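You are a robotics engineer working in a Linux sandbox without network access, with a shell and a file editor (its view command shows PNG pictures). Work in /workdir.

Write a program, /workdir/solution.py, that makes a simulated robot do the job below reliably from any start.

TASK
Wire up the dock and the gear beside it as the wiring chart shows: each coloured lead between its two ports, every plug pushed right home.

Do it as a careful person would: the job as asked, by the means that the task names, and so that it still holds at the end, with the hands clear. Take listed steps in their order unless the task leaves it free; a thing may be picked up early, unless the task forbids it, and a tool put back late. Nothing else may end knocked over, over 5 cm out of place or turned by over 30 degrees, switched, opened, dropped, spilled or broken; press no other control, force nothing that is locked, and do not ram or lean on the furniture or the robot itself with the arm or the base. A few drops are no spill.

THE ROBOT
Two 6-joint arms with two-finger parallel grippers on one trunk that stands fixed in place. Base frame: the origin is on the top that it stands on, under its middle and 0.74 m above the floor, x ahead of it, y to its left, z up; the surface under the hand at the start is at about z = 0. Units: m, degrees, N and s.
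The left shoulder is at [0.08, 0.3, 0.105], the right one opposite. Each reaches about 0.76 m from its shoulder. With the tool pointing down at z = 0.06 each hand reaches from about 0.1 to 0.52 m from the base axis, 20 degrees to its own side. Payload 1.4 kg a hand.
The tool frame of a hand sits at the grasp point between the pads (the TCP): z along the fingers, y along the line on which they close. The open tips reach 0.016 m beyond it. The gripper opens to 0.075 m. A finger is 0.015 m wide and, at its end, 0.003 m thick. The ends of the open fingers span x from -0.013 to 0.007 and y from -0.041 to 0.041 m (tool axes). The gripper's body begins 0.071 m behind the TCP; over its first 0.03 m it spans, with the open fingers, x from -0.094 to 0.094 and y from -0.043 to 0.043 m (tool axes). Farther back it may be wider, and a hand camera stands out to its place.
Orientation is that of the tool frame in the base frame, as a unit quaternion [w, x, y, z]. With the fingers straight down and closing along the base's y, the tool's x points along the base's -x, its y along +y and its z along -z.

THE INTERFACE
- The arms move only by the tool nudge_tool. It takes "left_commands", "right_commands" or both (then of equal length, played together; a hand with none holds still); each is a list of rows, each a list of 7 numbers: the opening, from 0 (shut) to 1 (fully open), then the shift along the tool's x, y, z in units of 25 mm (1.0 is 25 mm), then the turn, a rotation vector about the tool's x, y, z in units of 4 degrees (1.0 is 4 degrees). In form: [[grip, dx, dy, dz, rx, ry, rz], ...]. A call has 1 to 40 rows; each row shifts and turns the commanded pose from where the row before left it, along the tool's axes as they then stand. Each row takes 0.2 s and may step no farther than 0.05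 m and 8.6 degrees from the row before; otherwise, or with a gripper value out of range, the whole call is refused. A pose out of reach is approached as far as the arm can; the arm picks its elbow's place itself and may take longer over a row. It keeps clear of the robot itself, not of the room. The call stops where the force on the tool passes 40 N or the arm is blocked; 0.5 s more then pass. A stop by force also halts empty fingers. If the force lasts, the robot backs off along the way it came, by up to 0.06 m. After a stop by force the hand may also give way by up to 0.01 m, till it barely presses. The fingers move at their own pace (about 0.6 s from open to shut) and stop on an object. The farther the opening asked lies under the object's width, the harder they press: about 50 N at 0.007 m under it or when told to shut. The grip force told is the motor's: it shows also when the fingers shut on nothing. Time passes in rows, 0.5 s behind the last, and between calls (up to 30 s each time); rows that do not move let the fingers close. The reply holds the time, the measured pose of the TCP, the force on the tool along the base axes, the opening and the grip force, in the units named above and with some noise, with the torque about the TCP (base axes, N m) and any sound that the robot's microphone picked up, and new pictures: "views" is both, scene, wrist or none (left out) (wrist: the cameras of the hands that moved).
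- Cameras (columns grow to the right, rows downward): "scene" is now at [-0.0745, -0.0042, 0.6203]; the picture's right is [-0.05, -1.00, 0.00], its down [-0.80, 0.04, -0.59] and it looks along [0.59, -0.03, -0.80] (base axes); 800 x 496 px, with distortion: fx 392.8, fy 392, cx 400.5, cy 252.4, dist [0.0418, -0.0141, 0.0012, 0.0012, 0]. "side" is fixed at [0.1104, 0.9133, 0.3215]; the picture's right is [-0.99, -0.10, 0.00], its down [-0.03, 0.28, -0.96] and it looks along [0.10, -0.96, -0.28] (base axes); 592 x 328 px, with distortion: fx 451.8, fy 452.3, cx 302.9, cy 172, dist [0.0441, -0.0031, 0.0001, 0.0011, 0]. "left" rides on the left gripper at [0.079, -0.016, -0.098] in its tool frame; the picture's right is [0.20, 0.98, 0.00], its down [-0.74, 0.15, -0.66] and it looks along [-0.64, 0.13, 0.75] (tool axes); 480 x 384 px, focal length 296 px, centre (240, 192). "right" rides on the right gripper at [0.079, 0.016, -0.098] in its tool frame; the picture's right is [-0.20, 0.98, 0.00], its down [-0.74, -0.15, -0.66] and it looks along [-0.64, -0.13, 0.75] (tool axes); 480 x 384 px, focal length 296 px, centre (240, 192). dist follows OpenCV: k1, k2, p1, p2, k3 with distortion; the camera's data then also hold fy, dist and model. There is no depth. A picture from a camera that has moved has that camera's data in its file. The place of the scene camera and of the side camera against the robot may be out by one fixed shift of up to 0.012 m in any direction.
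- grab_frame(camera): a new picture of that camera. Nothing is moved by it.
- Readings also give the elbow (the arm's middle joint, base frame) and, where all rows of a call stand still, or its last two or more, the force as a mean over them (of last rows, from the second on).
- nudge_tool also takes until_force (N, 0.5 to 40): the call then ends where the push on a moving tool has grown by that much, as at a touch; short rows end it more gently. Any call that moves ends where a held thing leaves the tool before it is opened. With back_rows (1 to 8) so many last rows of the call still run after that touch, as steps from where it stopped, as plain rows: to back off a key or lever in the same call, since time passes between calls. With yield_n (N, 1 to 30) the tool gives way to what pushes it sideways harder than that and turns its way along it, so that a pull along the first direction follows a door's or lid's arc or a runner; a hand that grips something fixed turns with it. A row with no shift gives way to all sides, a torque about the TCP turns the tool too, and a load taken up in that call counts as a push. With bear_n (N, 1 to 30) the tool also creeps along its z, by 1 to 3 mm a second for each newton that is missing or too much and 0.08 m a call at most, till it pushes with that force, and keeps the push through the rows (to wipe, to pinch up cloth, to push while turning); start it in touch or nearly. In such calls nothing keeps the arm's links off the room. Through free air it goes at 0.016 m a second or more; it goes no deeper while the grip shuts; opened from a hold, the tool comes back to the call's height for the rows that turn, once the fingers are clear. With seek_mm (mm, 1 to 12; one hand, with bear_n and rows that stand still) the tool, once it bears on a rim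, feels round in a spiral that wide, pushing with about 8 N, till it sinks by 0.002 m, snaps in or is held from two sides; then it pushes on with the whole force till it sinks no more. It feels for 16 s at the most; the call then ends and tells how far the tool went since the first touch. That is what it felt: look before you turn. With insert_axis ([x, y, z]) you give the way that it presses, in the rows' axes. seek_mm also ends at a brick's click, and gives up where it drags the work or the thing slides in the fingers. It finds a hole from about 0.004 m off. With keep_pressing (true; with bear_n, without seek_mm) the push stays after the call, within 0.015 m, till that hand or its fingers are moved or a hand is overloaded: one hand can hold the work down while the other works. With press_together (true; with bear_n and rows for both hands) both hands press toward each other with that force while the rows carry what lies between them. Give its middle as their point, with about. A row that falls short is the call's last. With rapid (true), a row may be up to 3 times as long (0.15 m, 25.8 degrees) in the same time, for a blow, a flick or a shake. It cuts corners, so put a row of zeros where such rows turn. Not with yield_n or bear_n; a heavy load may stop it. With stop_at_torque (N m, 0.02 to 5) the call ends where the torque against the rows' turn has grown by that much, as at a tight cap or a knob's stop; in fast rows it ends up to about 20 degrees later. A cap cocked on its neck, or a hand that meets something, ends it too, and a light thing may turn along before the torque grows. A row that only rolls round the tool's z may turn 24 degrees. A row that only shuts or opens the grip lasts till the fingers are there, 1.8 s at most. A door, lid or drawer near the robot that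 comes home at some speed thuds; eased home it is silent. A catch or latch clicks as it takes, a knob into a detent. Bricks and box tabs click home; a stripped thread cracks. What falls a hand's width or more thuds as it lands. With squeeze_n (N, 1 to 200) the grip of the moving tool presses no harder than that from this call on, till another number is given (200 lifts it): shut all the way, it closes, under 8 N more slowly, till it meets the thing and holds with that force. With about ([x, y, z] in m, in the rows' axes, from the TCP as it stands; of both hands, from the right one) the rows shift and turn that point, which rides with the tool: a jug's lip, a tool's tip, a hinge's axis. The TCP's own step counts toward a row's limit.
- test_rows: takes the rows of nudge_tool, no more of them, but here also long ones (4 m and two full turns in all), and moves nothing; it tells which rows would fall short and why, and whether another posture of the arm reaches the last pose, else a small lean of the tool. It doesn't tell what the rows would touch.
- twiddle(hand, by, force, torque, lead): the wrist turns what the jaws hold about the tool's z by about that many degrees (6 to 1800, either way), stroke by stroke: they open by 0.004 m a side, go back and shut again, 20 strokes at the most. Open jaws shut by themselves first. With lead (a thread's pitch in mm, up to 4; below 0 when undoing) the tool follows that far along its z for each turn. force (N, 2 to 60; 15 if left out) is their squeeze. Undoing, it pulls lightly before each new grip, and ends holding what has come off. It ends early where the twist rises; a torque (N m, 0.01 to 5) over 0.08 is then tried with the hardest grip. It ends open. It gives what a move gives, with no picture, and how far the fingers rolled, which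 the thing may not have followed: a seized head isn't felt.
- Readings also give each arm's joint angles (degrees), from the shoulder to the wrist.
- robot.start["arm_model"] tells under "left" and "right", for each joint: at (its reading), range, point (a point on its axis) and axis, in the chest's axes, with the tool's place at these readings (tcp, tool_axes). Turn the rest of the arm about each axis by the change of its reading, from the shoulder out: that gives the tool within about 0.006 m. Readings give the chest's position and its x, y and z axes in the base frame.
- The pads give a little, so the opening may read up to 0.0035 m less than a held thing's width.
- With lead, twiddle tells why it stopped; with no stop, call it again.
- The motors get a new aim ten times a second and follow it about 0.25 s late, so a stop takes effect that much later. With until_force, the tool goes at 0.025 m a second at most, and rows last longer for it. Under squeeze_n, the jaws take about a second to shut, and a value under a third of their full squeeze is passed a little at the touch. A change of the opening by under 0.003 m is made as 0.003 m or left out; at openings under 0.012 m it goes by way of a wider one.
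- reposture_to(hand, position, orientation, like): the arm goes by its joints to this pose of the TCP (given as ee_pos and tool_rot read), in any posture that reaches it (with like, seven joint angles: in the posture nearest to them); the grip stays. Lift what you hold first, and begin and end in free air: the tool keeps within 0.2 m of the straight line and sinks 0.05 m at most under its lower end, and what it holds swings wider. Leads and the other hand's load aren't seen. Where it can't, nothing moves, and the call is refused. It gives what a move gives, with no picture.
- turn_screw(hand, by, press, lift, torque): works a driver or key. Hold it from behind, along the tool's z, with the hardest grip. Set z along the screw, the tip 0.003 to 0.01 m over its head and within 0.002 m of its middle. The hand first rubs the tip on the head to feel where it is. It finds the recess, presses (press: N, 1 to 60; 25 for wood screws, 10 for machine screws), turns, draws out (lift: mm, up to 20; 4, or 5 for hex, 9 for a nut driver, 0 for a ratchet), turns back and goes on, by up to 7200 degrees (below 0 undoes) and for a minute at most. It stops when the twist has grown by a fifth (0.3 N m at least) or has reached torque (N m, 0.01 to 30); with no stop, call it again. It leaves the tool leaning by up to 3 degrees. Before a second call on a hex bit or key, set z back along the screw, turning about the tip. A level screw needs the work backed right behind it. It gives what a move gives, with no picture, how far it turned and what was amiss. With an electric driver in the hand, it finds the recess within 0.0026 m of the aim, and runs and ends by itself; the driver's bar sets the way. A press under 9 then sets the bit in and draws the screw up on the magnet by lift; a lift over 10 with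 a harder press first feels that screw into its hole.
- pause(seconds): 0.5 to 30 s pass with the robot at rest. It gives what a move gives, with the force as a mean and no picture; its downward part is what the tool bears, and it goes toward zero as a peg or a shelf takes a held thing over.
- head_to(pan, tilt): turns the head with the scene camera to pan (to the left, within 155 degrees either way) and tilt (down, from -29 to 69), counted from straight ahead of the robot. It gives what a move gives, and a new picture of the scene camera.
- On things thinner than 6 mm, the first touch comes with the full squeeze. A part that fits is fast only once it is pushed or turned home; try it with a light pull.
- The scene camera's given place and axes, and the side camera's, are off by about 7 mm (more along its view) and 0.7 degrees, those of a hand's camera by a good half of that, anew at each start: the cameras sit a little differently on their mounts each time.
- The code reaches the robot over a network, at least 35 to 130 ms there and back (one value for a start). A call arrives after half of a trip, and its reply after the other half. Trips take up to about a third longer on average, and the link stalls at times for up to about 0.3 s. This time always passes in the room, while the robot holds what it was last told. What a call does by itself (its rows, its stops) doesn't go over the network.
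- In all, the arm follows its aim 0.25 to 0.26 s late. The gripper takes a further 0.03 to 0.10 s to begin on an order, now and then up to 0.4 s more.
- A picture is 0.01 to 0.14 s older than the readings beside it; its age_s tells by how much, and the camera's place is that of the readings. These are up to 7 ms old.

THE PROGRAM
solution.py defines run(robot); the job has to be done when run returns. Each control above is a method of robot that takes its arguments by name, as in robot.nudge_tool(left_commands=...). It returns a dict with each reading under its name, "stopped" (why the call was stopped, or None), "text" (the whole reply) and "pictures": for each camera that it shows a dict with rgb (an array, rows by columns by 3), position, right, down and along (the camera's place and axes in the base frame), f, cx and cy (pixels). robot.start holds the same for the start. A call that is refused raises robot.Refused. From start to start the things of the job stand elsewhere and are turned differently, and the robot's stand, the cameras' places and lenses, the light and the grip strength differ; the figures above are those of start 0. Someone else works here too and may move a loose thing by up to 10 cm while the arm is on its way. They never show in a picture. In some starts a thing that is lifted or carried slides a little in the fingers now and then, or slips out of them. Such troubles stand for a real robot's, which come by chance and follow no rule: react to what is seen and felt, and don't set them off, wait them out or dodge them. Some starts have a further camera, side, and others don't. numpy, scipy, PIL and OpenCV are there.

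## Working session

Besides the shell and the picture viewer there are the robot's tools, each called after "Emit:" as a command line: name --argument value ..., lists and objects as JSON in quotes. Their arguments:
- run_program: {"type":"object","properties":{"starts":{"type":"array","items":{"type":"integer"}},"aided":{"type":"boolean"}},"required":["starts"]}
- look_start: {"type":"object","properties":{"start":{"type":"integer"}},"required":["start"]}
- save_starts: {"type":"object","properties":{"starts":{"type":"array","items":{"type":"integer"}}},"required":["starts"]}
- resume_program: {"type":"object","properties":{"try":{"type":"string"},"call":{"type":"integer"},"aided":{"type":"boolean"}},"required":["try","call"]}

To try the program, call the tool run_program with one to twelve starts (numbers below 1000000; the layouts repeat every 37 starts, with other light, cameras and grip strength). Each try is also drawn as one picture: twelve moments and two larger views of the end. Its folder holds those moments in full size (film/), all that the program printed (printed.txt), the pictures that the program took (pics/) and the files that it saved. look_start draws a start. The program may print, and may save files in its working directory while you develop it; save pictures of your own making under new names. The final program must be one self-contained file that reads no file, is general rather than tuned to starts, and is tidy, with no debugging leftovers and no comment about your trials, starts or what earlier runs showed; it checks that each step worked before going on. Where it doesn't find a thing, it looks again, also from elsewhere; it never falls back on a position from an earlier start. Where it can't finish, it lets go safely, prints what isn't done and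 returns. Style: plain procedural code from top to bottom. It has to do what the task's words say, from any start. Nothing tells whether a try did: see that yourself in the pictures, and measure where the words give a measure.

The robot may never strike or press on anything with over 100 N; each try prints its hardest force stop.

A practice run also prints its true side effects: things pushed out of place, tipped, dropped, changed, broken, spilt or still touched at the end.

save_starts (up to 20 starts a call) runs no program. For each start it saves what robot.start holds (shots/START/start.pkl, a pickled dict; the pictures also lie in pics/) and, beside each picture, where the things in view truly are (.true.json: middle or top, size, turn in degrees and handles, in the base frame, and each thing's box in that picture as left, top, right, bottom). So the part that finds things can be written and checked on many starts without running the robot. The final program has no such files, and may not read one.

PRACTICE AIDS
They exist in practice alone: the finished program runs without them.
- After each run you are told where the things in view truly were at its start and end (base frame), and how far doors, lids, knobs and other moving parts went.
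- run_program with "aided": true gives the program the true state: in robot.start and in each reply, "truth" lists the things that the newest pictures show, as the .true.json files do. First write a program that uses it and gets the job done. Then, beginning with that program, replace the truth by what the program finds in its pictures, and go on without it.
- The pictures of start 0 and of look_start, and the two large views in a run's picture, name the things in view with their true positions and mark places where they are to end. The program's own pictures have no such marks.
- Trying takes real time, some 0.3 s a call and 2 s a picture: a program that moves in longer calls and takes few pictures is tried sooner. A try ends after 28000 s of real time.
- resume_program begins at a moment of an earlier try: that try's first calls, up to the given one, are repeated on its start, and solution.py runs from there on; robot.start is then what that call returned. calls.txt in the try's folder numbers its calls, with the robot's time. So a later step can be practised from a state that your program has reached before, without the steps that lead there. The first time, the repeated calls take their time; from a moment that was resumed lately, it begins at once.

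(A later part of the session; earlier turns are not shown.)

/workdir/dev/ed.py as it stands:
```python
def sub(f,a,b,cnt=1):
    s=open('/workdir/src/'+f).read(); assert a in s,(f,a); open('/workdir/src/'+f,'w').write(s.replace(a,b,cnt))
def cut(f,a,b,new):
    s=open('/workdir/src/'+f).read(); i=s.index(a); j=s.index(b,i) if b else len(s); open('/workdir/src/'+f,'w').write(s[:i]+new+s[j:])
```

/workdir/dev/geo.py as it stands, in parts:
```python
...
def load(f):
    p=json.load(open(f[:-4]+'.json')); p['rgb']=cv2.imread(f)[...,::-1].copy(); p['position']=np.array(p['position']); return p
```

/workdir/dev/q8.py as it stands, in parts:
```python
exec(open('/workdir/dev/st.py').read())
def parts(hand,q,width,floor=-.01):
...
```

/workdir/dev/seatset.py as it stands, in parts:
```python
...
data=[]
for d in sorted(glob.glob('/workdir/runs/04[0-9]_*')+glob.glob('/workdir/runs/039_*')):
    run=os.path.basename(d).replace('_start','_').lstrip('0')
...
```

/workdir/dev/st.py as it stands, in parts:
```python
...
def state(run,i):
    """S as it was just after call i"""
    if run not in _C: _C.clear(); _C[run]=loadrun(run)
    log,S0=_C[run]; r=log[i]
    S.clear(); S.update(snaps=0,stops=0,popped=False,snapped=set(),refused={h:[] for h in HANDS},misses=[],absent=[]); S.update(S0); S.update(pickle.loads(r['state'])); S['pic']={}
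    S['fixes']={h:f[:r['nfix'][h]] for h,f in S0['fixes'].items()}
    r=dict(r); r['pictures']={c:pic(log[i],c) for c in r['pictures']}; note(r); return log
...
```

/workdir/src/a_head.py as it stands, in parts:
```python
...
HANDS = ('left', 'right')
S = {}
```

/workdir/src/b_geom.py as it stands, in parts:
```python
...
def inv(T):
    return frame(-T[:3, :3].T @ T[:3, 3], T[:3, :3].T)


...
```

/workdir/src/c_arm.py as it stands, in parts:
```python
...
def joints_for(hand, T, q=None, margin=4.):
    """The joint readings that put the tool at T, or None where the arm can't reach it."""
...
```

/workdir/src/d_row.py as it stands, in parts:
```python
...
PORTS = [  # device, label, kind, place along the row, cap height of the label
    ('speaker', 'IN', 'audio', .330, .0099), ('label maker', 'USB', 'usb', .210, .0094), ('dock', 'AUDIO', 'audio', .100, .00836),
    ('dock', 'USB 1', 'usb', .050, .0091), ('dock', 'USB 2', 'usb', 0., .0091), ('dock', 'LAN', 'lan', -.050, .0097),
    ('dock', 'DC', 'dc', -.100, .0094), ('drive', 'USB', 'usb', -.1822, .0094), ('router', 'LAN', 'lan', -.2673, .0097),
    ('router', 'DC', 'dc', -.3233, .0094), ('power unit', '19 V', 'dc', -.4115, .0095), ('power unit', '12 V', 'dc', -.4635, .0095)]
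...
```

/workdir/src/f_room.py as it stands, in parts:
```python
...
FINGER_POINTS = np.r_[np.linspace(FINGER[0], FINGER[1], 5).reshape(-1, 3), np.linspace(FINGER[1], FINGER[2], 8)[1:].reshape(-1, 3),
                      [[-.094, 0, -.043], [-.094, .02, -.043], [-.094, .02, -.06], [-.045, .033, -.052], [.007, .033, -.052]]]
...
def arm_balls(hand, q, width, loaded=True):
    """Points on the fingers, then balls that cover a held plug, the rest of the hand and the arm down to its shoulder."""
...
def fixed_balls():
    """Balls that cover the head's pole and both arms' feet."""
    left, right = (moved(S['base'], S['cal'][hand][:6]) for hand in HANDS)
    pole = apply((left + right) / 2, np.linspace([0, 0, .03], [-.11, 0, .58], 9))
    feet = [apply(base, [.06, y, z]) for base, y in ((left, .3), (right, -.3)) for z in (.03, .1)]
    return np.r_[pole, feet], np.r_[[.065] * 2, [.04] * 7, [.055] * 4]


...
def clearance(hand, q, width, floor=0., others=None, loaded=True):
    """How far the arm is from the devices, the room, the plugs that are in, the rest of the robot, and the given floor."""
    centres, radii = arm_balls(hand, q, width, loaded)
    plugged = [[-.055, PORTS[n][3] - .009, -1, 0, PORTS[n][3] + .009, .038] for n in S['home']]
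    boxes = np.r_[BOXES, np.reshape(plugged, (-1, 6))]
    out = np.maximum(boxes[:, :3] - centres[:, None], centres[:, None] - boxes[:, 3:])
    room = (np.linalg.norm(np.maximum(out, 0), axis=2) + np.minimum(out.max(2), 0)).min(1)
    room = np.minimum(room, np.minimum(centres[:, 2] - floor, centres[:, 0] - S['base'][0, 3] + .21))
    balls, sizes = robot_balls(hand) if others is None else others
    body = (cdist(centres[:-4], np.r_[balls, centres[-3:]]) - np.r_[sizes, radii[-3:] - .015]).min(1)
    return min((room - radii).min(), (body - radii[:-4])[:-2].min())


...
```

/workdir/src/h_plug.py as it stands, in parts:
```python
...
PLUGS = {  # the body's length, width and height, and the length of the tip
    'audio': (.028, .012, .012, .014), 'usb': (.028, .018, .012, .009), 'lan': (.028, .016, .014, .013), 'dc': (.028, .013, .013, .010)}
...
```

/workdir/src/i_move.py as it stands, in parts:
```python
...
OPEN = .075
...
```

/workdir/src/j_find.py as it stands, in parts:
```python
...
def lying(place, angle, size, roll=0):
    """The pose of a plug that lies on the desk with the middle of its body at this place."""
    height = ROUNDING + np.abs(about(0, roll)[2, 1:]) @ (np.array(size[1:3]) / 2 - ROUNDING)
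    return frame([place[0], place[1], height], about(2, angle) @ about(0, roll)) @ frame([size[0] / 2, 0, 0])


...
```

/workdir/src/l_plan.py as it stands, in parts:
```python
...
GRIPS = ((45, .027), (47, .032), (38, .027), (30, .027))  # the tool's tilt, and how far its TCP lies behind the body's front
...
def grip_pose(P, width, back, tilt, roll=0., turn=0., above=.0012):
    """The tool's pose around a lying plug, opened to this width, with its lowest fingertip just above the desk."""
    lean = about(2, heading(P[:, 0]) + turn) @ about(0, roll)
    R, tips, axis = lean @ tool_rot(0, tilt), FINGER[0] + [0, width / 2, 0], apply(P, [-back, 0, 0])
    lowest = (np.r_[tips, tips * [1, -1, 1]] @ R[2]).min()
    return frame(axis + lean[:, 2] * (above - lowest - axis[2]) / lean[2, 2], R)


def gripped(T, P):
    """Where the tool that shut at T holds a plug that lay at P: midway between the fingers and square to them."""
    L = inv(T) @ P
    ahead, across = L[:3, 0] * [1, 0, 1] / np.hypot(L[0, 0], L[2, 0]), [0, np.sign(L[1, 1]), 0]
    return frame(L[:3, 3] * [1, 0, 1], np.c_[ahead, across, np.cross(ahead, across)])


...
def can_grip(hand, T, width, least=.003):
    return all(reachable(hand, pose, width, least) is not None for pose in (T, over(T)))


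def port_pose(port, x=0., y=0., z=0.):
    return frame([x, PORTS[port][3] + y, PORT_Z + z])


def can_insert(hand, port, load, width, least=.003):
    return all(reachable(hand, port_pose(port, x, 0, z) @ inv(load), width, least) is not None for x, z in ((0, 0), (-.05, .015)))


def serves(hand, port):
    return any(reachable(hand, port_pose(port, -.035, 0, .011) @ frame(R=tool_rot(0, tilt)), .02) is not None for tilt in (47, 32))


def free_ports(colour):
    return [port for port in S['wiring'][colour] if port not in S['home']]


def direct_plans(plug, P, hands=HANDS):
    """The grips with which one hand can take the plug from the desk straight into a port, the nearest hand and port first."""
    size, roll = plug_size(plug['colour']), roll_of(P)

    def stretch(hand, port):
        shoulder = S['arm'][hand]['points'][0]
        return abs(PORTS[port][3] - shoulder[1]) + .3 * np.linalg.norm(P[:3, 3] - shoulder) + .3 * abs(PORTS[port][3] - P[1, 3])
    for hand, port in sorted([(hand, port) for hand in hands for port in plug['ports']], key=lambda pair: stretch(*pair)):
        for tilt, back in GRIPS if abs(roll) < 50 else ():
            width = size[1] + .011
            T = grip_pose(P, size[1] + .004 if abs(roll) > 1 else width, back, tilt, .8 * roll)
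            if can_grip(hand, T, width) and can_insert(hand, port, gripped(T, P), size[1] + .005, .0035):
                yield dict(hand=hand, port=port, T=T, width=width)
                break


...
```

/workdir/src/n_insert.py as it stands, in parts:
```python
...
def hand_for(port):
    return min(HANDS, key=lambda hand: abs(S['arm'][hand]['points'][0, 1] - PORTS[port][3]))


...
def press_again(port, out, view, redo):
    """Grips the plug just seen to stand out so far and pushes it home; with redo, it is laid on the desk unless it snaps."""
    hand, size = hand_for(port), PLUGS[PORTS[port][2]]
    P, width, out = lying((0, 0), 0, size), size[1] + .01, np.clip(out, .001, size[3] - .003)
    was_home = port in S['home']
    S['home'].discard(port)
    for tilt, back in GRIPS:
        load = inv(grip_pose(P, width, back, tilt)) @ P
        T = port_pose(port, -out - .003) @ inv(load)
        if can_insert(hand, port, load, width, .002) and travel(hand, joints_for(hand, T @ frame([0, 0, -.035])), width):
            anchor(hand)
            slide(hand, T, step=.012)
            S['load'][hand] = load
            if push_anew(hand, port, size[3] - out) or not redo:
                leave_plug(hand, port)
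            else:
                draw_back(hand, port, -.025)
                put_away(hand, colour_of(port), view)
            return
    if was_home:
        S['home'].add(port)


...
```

Emit:
run_program --starts '[1]' --aided true

```text
start 1: the program ran to its end; ended at 95 s after 1306 calls; force stops 0; side effects: none; picture: runs/047_start1/film.png
truly, at the start (base frame, m): green lead middle [0.266, 0.15, 0.003]; green plug middle [0.212, 0.289, 0.006], turned 11.0 degrees; green plug middle [0.265, 0.292, 0.006], turned 11.0 degrees; blue lead middle [0.369, 0.146, 0.003]; blue plug middle [0.312, 0.28, 0.006], turned 14.0 degrees; blue plug middle [0.364, 0.285, 0.006], turned 14.0 degrees; red lead middle [0.363, -0.157, 0.003]; red plug middle [0.286, -0.041, 0.006], turned 34.0 degrees; red plug middle [0.334, -0.019, 0.006], turned 34.0 degrees; yellow lead middle [0.261, -0.132, 0.003]; yellow plug middle [0.168, -0.015, 0.007], turned 29.0 degrees; yellow plug middle [0.217, 0.003, 0.007], turned 29.0 degrees; black lead middle [0.287, -0.477, 0.003]; black plug middle [0.26, -0.333, 0.007], turned 0.0 degrees; black plug middle [0.312, -0.34, 0.007], turned 1.0 degrees; purple lead middle [0.215, -0.387, 0.003]
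truly, at the end (base frame, m): green lead middle [0.266, 0.15, 0.003]; green plug middle [0.212, 0.289, 0.006], turned 11.0 degrees; green plug middle [0.265, 0.292, 0.006], turned 11.0 degrees; blue lead middle [0.369, 0.146, 0.003]; blue plug middle [0.312, 0.28, 0.006], turned 14.0 degrees; blue plug middle [0.364, 0.285, 0.006], turned 14.0 degrees; red lead middle [0.363, -0.157, 0.003]; red plug middle [0.286, -0.041, 0.006], turned 34.0 degrees; red plug middle [0.334, -0.019, 0.006], turned 34.0 degrees; yellow lead middle [0.261, -0.132, 0.003]; yellow plug middle [0.168, -0.015, 0.007], turned 29.0 degrees; yellow plug middle [0.217, 0.003, 0.007], turned 29.0 degrees; black lead middle [0.287, -0.477, 0.003]; black plug middle [0.26, -0.333, 0.007], turned 0.0 degrees; black plug middle [0.312, -0.34, 0.007], turned 1.0 degrees; purple lead middle [0.215, -0.387, 0.003]
```

```bash
cd /workdir; cat > dev/q9.py <<'EOF'
exec(open('/workdir/dev/st.py').read())
import re,collections
R,S0=pickle.load(open('/workdir/runs/047_start1/self.pkl','rb')); S.update(S0)
print(collections.Counter(re.sub(r'[-\d\.]+','#',t)[:230] for _,_,t in R).most_common(5))
X=[]
for h,q,t in R:
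    c,r=arm_balls(h,q,.0225,False); sh=S['arm'][h]['points'][0]
    d=np.linalg.norm(arm_balls(h,q,OPEN,False)[0][:-10,:2]-sh[:2],axis=1).min()
    up_=(cdist(c[:-6],c[-3:])-(r[-3:]-.015)-r[:-6,None]).min()
    feet=fixed_balls()[0][-4:]; ft=(cdist(c[:-6],feet)-r[:-6,None]).min()
    X.append(('7 (row' in t,d,up_,ft,*np.degrees(q)))
X=np.array(X); bad=X[:,0]>0; print(bad.mean())
for k,n in ((1,'flat'),(2,'upper'),(3,'foot')): print(n,'bad',np.percentile(X[bad,k],[50,90,99,100]).round(3),'ok',np.percentile(X[~bad,k],[0,1,10,25]).round(3))
for lo in np.arange(-.03,.03,.005):
    m=(X[:,2]>lo)&(X[:,2]<=lo+.005)&(X[:,1]>.135); print(round(lo,3),m.sum(),bad[m].sum(),end=' | ')
print()
for lo in np.arange(.03,.14,.01):
    m=(X[:,3]>lo)&(X[:,3]<=lo+.01); print(round(lo,3),m.sum(),bad[m].sum(),end=' | ')
EOF
python3 dev/q9.py
```

```text
[('every row is in reach', 993), ("right hand would fall short: row # (row #: the arm would meet the robot's body; short by # m and # degrees; no clear posture reaches the last pose from here; it does with the tool turned by [#, #, #] degrees about the base axes)", 58), ("left hand would fall short: row # (row #: the arm would meet the robot's body; short by # m and # degrees; no clear posture reaches the last pose from here)", 51), ("left hand would fall short: row # (row #: the arm would meet the robot's body; short by # m and # degrees; no clear posture reaches the last pose from here; it does with the tool turned by [#, #, #] degrees about the base axes)", 50), ("right hand would fall short: row # (row #: the arm would meet the robot's body; short by # m and # degrees; no clear posture reaches the last pose from here)", 45)]
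0.23615384615384616
flat bad [0.066 0.209 0.27  0.278] ok [0.054 0.069 0.098 0.125]
upper bad [0.003 0.033 0.053 0.054] ok [-0.021 -0.008  0.003  0.013]
foot bad [0.073 0.195 0.223 0.24 ] ok [0.06  0.069 0.096 0.124]
-0.03 0 0 | -0.025 0 0 | -0.02 0 0 | -0.015 1 0 | -0.01 9 1 | -0.005 11 3 | 0.0 26 1 | 0.005 32 2 | 0.01 77 11 | 0.015 90 5 | 0.02 103 11 | 0.025 91 8 | 
0.03 21 21 | 0.04 36 36 | 0.05 38 38 | 0.06 56 42 | 0.07 40 23 | 0.08 56 20 | 0.09 62 11 | 0.1 56 8 | 0.11 68 8 | 0.12 64 5 | 0.13 67 5 | 0.14 90 10 | 
```

```bash
cd /workdir; cat >> dev/q9.py <<'EOF'
print()
Y=[]
for (h,q,t),x in zip(R,X):
    c,r=arm_balls(h,q,.0225,False); fb,fs=fixed_balls(); pole=(cdist(c[:-4],fb[:9])-fs[:9]-r[:-4,None]).min()
    own=fb[9:11] if h=='left' else fb[11:]
    n=len(FINGER_POINTS)*2; D=cdist(c[:-4],own)-r[:-4,None]
    Y.append((pole,D[:n].min(),D[n:n+2].min(),D[n+2:n+11].min(),D[n+11:n+14].min(),D[n+14:].min(),float(re.search(r'short by ([\d\.]+)',t).group(1)) if 'short by' in t else 0, 'body' in t))
Y=np.array(Y); m=Y[:,0]>.003
print('pole-clear',m.sum(),'bad',(bad&m).sum(),'of them flat>.135:',(bad&m&(X[:,1]>.135)).sum())
for x,y in list(zip(X[bad&m&(X[:,1]>.12)],Y[bad&m&(X[:,1]>.12)]))[:24]: print(x[1:4].round(3),x[4:].round(0),y.round(3))
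for k,n in enumerate(('fingers','cam','palm','body','wrist'),1): print(n,np.percentile(Y[~bad,k],[0,1,5]).round(3))
print('upper ok/bad by bins',[(round(float(lo),3),int(((X[:,2]>lo)&(X[:,2]<=lo+.005)&m&(X[:,3]>.1)).sum()),int(((X[:,2]>lo)&(X[:,2]<=lo+.005)&m&(X[:,3]>.1)&bad).sum())) for lo in np.arange(-.025,.015,.005)])
EOF
python3 dev/q9.py | tail -33
```

```text
[('every row is in reach', 993), ("right hand would fall short: row # (row #: the arm would meet the robot's body; short by # m and # degrees; no clear posture reaches the last pose from here; it does with the tool turned by [#, #, #] degrees about the base axes)", 58), ("left hand would fall short: row # (row #: the arm would meet the robot's body; short by # m and # degrees; no clear posture reaches the last pose from here)", 51), ("left hand would fall short: row # (row #: the arm would meet the robot's body; short by # m and # degrees; no clear posture reaches the last pose from here; it does with the tool turned by [#, #, #] degrees about the base axes)", 50), ("right hand would fall short: row # (row #: the arm would meet the robot's body; short by # m and # degrees; no clear posture reaches the last pose from here)", 45)]
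0.23615384615384616
flat bad [0.066 0.209 0.27  0.278] ok [0.054 0.069 0.098 0.125]
upper bad [0.003 0.033 0.053 0.054] ok [-0.021 -0.008  0.003  0.013]
foot bad [0.073 0.195 0.223 0.24 ] ok [0.06  0.069 0.096 0.124]
-0.03 0 0 | -0.025 0 0 | -0.02 0 0 | -0.015 1 0 | -0.01 9 1 | -0.005 11 3 | 0.0 26 1 | 0.005 32 2 | 0.01 77 11 | 0.015 90 5 | 0.02 103 11 | 0.025 91 8 | 
0.03 21 21 | 0.04 36 36 | 0.05 38 38 | 0.06 56 42 | 0.07 40 23 | 0.08 56 20 | 0.09 62 11 | 0.1 56 8 | 0.11 68 8 | 0.12 64 5 | 0.13 67 5 | 0.14 90 10 | 
pole-clear 1189 bad 213 of them flat>.135: 3
[0.125 0.023 0.146] [ 84. -17. 138.  54. 120.  80.] [0.018 0.151 0.192 0.146 0.168 0.192 0.033 1.   ]
[0.127 0.031 0.152] [ 78.   1. 132.  57.  78.  49.] [0.01  0.152 0.189 0.153 0.183 0.198 0.006 1.   ]
[0.138 0.015 0.155] [ 96. -12. 143.  46. 139.  85.] [0.014 0.165 0.196 0.155 0.165 0.163 0.025 1.   ]
[ 0.144 -0.006  0.126] [106. -31. 157.  25. 122.  44.] [0.009 0.158 0.133 0.145 0.132 0.126 0.027 1.   ]
[ 0.126 -0.007  0.114] [ 60. -35. 158.  19. 111.  25.] [0.115 0.178 0.114 0.16  0.134 0.122 0.006 1.   ]
[0.136 0.013 0.15 ] [ 70. -17. 144.  45.  42. -79.] [0.005 0.16  0.152 0.15  0.161 0.17  0.015 1.   ]
fingers [0.081 0.097 0.119]
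cam [0.06  0.069 0.088]
palm [0.079 0.095 0.116]
body [0.095 0.117 0.133]
wrist [0.08  0.118 0.133]
upper ok/bad by bins [(-0.025, 0, 0), (-0.02, 0, 0), (-0.015, 2, 0), (-0.01, 19, 2), (-0.005, 23, 0), (0.0, 40, 0), (0.005, 45, 1), (0.01, 95, 7)]
```

```bash
cd /workdir; cat > dev/q10.py <<'EOF'
exec(open('/workdir/dev/st.py').read())
from scipy.optimize import minimize
R,S0=pickle.load(open('/workdir/runs/047_start1/self.pkl','rb')); S.update(S0)
C=[];bad=[]
for h,q,t in R:
    c,r=arm_balls(h,q,.0225,False); fb,fs=fixed_balls()
    if (cdist(c[:-4],fb[:9])-fs[:9]-r[:-4,None]).min()<.03: continue
    sh=S['arm'][h]['points'][0]; C.append((c-[sh[0],sh[1],0])[:-8]); bad.append('7 (row' in t)
C=np.array(C); bad=np.array(bad); r=r[:-8]; n=len(FINGER_POINTS)*2; print(C.shape,bad.sum())
groups=[slice(0,n),slice(n,n+2),slice(n+2,n+11),slice(n+11,n+14),slice(n+14,None)]
for top in (.08,.1,.12,.14,.17):
    d=np.hypot(np.hypot(C[...,0],C[...,1]),np.maximum(0,C[...,2]-top))-r
    D=np.array([d[:,g].min(1) for g in groups]).T
    best=np.percentile(D[~bad],1,axis=0)
    for it in range(4):
        for k in range(5):
            vs=np.arange(.03,.16,.0025); cost=[(lambda ok:4*(ok&bad).sum()+(~ok&~bad).sum())((D>np.where(np.arange(5)==k,v,best)).all(1)) for v in vs]; best[k]=vs[np.argmin(cost)]
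    ok=(D>best).all(1); print(top,best.round(3),'bad passed',(ok&bad).sum(),'good lost',(~ok&~bad).sum(),'of near',(D.min(1)<.12).sum())
    for v in (.08,.09,.1,.11): ok=D.min(1)>v; print('    one limit',v,(ok&bad).sum(),(~ok&~bad).sum(),end='')
    print()
EOF
python3 dev/q10.py
```

```text
(1136, 122, 3) 199
0.08 [0.11  0.073 0.03  0.128 0.133] bad passed 7 good lost 49 of near 407
    one limit 0.08 42 24    one limit 0.09 22 59    one limit 0.1 13 99    one limit 0.11 3 150
0.1 [0.108 0.068 0.11  0.125 0.115] bad passed 6 good lost 47 of near 423
    one limit 0.08 31 33    one limit 0.09 18 71    one limit 0.1 9 117    one limit 0.11 3 167
0.12 [0.11  0.068 0.03  0.03  0.1  ] bad passed 6 good lost 56 of near 441
    one limit 0.08 27 39    one limit 0.09 17 84    one limit 0.1 9 129    one limit 0.11 2 182
0.14 [0.11  0.068 0.03  0.03  0.085] bad passed 6 good lost 57 of near 452
    one limit 0.08 26 49    one limit 0.09 16 90    one limit 0.1 8 147    one limit 0.11 2 201
0.17 [0.11  0.068 0.03  0.03  0.07 ] bad passed 6 good lost 59 of near 482
    one limit 0.08 21 71    one limit 0.09 15 117    one limit 0.1 8 170    one limit 0.11 2 228
```

```bash
cd /workdir; python3 - <<'EOF'
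exec(open('/workdir/dev/ed.py').read())
sub('f_room.py',"radii[-3:] - .015]","radii[-3:] - .025]")
sub('l_plan.py',"for x, z in ((0, 0), (-.05, .015)))","for x, z in ((0, 0), (-.04, .01)))")
cut('l_plan.py','def serves(hand, port):','def free_ports','''def usual_loads(port):
    """How each of the grips holds a plug for this port."""
    size = PLUGS[PORTS[port][2]]
    P = lying((0, 0), 0, size)
    return [gripped(grip_pose(P, size[1] + .011, back, tilt), P) for tilt, back in GRIPS]


def serves(hand, port):
    return any(can_insert(hand, port, load, PLUGS[PORTS[port][2]][1] + .005, .0035) for load in usual_loads(port))


''')
sub('l_plan.py',"if can_grip(hand, T, width) and can_insert(hand, port, gripped(T, P), size[1] + .005, .0035):","if joints_for(hand, T) is not None and can_insert(hand, port, gripped(T, P), size[1] + .005, .0035) and can_grip(hand, T, width):")
sub('n_insert.py','''    P, width, out = lying((0, 0), 0, size), size[1] + .01, np.clip(out, .001, size[3] - .003)
''','''    width, out = size[1] + .01, np.clip(out, .001, size[3] - .003)
''')
sub('n_insert.py','''    for tilt, back in GRIPS:
        load = inv(grip_pose(P, width, back, tilt)) @ P
''','''    for load in usual_loads(port):
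''')
EOF
cat > dev/q11.py <<'EOF'
exec(open('/workdir/dev/st.py').read())
def margin(h,port,load):
    m=[]
    for x,z in ((0,0),(-.04,.01)):
        q=joints_for(h,port_pose(port,x,0,z)@inv(load)); m.append(-.099 if q is None else clearance(h,q,PLUGS[PORTS[port][2]][1]+.005,-.01,loaded=False))
    return min(m)
for d in sorted(glob.glob('/workdir/runs/04[26]_*')+glob.glob('/workdir/runs/039_*')):
    run=os.path.basename(d).replace('_start','_').lstrip('0'); state(run,-1); row=[]
    for port in range(12):
        S['home']=set(range(12))-{port}
        m={h:max(margin(h,port,L) for L in usual_loads(port)) for h in HANDS}; h=hand_for(port)
        row.append('%3d%s'%(m[h]*1000,'+' if m[HANDS[h=='left']]>.0035 else ' '))
    print(run.ljust(6),(S['arm']['left']['points'][0,:2]*100).round(0),*row)
EOF
python3 dev/q11.py; ./an 46_28 | cut -c1-380 | head -24
```

```text
39_12  [-42.  48.]   6+  14+  16+  16+  16   16   16   12   16   16   16   16 
39_21  [-40.  49.]   6+  14+  16+  16+  16   16   16   12   16   16   16   16 
39_26  [-41.  48.]   6+  14+  16+  16+  16   16   16   12   16   16   16   16 
39_30  [-40.  38.]   6   14+  16+  16+  16+  16+  16   12   16   16   16   16 
39_34  [-40.  28.]   6   14   16+  16+  16+  16+  16+  12+  16   16   16   16 
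39_35  [-40.   9.]   6   14   16   16   16   16   16+  12+  16+  16+  16   16 
39_7   [-42.  37.]   6   14+  16+  16+  16+  16+  16   12   16   16   16   16 
39_9   [-40.  28.]   6   14   16+  16+  16+  16+  16+  12+  16   16   16   16 
42_11  [-36.  28.]   6   14   16+  16+  16+  16+  16+  12+  12   11   16   16 
42_12  [-41.  48.]   6+  14+  16+  16+  16   16   16   12   16   16   16   16 
42_15  [-41.  29.]   6   14   16+  16+  16+  16+  16+  12+  16   16   16   16 
42_17  [-41.  29.]   6   14   16+  16+  16+  16+  16+  12+  16   16   16   16 
42_20  [-37.  38.]   6   14+  16+  16+  16+  16+  16+  12   13   16   16   16 
42_30  [-40.  38.]   6   14+  16+  16+  16+  16+  16   12   16   16   16   16 
42_34  [-40.  28.]   6   14   16+  16+  16+  16+  16+  12+  16   16   16   16 
42_35  [-40.   9.]   6   14   16   16   16   16   16+  12+  16+  16+  16   16 
42_6   [-41.  19.]   6   14   16   16+  16+  16+  16+  12+  16+  16   16   16 
42_7   [-41.  39.]   6   14+  16+  16+  16+  16+  16   12   16   16   16   16 
46_1   [-36.  28.]   6   14   16+  16+  16+  16+  16+  12+  15   13   16   16 
46_10  [-41.  19.]   6   14   16   16+  16+  16+  16+  12+  16+  16   16   16 
46_13  [-43.   9.]   6   14   16   16   16   16+  16+  12+  16+  16+  16   16 
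46_14  [-41.  48.]   6+  14+  16+  16+  16   16   16   12   16   16   16   16 
46_16  [-40.   9.]   6   14   16   16   16   16+  16+  12+  16+  16+  16   16 
46_18  [-42.  39.]   6   14+  16+  16+  16+  16+  16   12   16   16   16   16 
46_19  [-41.  18.]   6   14   16   16+  16+  16+  16+  12+  16+  16   16   16 
46_22  [-41.  39.]   6   14+  16+  16+  16+  16+  16   12   16   16   16   16 
46_24  [-41.  18.]   6   14   16   16+  16+  16+  16+  12+  16+  16   16   16 
46_25  [-41.  18.]   6   14   16   16+  16+  16+  16+  12+  16+  16   16   16 
46_28  [-40.   8.]   6   14   16   16   16   16+  16+  12+  16+  16+  16   16 
46_3   [-40.  39.]   6   14+  16+  16+  16+  16+  16   12   16   16   16   16 
== 046_start28 plain 9
146 black(-55,-144,78) Lr147c78 t121 R121 NOFEEL168 inr10F@169p0
244 blue(-324,266,107) Ll245 t170 F40256 R172 NOFEEL266 inl1F@267p0
374 red(-59,-5,92) Ll375 t177 R168 NOSNAP440[7,0,5] anewT inl7T@451p5
496 None
501 None t000 DRAG(-69,-396,-75)
513 FOLLOW black(-69,-396,-75) Lr515(-58,-407,165) PASS- DRAG-
520 None
520 FOLLOW None Ll524(-164,-30,63)c40x80x84
524 SEARCH yellow(-164,-30,63) Ll525(-163,-30,62)c42x80x84 t000 R- Ll532(-165,-29,64)c48x72x76 t019 DRAG(-174,-84,87) Ll541(-152,-89,65)c0x55 t019 DRAG(-203,-203,66) Ll551(-157,-212,19) t150 inl5T@576p1
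623 None
628 None
634 FOLLOW None Lr642(-59,-405,165)
642 SEARCH black(-59,-405,165) Ll645(-10,-416,-1) PASS- t000 DRAG(-10,-416,-1) Lr655(-47,-413,174) PASS- DRAG-
660 None t000 DRAG(-69,-384,-82)
672 FOLLOW black(-69,-384,-82) Lr675-
678 None Lr701- Lr704- Lr723-
748 SEARCH None ?6=inf
767 None DRAG-
773 FOLLOW None Lr783- Lr796- Ll801- Lr817- Lr819- Lr834- Ll839-
847 SEARCH None ?6=inf
866 None DRAG-
870 FOLLOW None Lr887- Lr890- Lr898-
931 SEARCH None ?6=inf
```

```bash
cd /workdir && ls src dev && wc -l src/*.py && cat mk mkfinal && ./an 46_28 | cut -c1-400
```

```text
dev:
ba.pkl
ba.py
base.py
bh.py
bk.py
bk2.py
body.py
cal1.py
cal2.py
cal3.pkl
cal3.py
cal4.py
cal5.py
cal6.pkl
cal6.py
cal7.py
ch.py
ch2.py
chart2.py
cl.py
cl2.py
det1.py
det2.py
ed.py
exp.py
feel.py
fing.pkl
fing.py
fing2.py
fl.py
geo.py
gp.py
heads.py
ins.py
jl.py
kin.py
lay.py
mont.py
ov1.py
ov2.py
ov3.py
park.py
pf1.py
pf2.py
plan1.py
plot.py
probe.py
pu.py
q1.py
q10.py
q11.py
q2.py
q3.py
q4.py
q5.py
q6.py
q7.py
q8.py
q9.py
reach.py
rl.py
roll.py
rowloc.py
rows.pkl
rr.py
sc1.py
sc2.py
sc3.py
sc4.py
seat.py
seatset.pkl
seatset.py
st.py
stiff.py
stiff2.py
tq.py
two.py
wm.py
zoom.py

src:
a_head.py
b_geom.py
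c_arm.py
d_row.py
d_scene.py
e_cal.py
f_room.py
g_finger.py
h_plug.py
i_move.py
j_find.py
k_ready.py
l_plan.py
m_take.py
n_insert.py
o_run.py
p_main.py
t1.py
t2.py
t3.py
t4.py
t5.py
t6.py
x_dbg.py
y_trace.py
     9 src/a_head.py
    82 src/b_geom.py
    62 src/c_arm.py
   129 src/d_row.py
    31 src/d_scene.py
    67 src/e_cal.py
    91 src/f_room.py
    43 src/g_finger.py
   108 src/h_plug.py
   138 src/i_move.py
   185 src/j_find.py
   124 src/k_ready.py
    97 src/l_plan.py
   179 src/m_take.py
   309 src/n_insert.py
   188 src/o_run.py
    14 src/p_main.py
    10 src/t1.py
     5 src/t2.py
    12 src/t3.py
    14 src/t4.py
    17 src/t5.py
    18 src/t6.py
    36 src/x_dbg.py
    41 src/y_trace.py
  2009 total
#!/bin/bash
cd /workdir/src; cat [a-w]_*.py x_dbg.py y_trace.py $1 > ../solution.py
#!/bin/bash
cd /workdir/src; cat [a-w]_*.py > ../solution.py
== 046_start28 plain 9
146 black(-55,-144,78) Lr147c78 t121 R121 NOFEEL168 inr10F@169p0
244 blue(-324,266,107) Ll245 t170 F40256 R172 NOFEEL266 inl1F@267p0
374 red(-59,-5,92) Ll375 t177 R168 NOSNAP440[7,0,5] anewT inl7T@451p5
496 None
501 None t000 DRAG(-69,-396,-75)
513 FOLLOW black(-69,-396,-75) Lr515(-58,-407,165) PASS- DRAG-
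520 None
520 FOLLOW None Ll524(-164,-30,63)c40x80x84
524 SEARCH yellow(-164,-30,63) Ll525(-163,-30,62)c42x80x84 t000 R- Ll532(-165,-29,64)c48x72x76 t019 DRAG(-174,-84,87) Ll541(-152,-89,65)c0x55 t019 DRAG(-203,-203,66) Ll551(-157,-212,19) t150 inl5T@576p1
623 None
628 None
634 FOLLOW None Lr642(-59,-405,165)
642 SEARCH black(-59,-405,165) Ll645(-10,-416,-1) PASS- t000 DRAG(-10,-416,-1) Lr655(-47,-413,174) PASS- DRAG-
660 None t000 DRAG(-69,-384,-82)
672 FOLLOW black(-69,-384,-82) Lr675-
678 None Lr701- Lr704- Lr723-
748 SEARCH None ?6=inf
767 None DRAG-
773 FOLLOW None Lr783- Lr796- Ll801- Lr817- Lr819- Lr834- Ll839-
847 SEARCH None ?6=inf
866 None DRAG-
870 FOLLOW None Lr887- Lr890- Lr898-
931 SEARCH None ?6=inf
948 None Lr957- Ll971-
1003 SEARCH None ?6=inf
1022 None t024 DRAG(-86,-295,-70)
1034 FOLLOW black(-86,-295,-70) Ll1039-
1044 black(-302,-635,-83) Ll1046-
```

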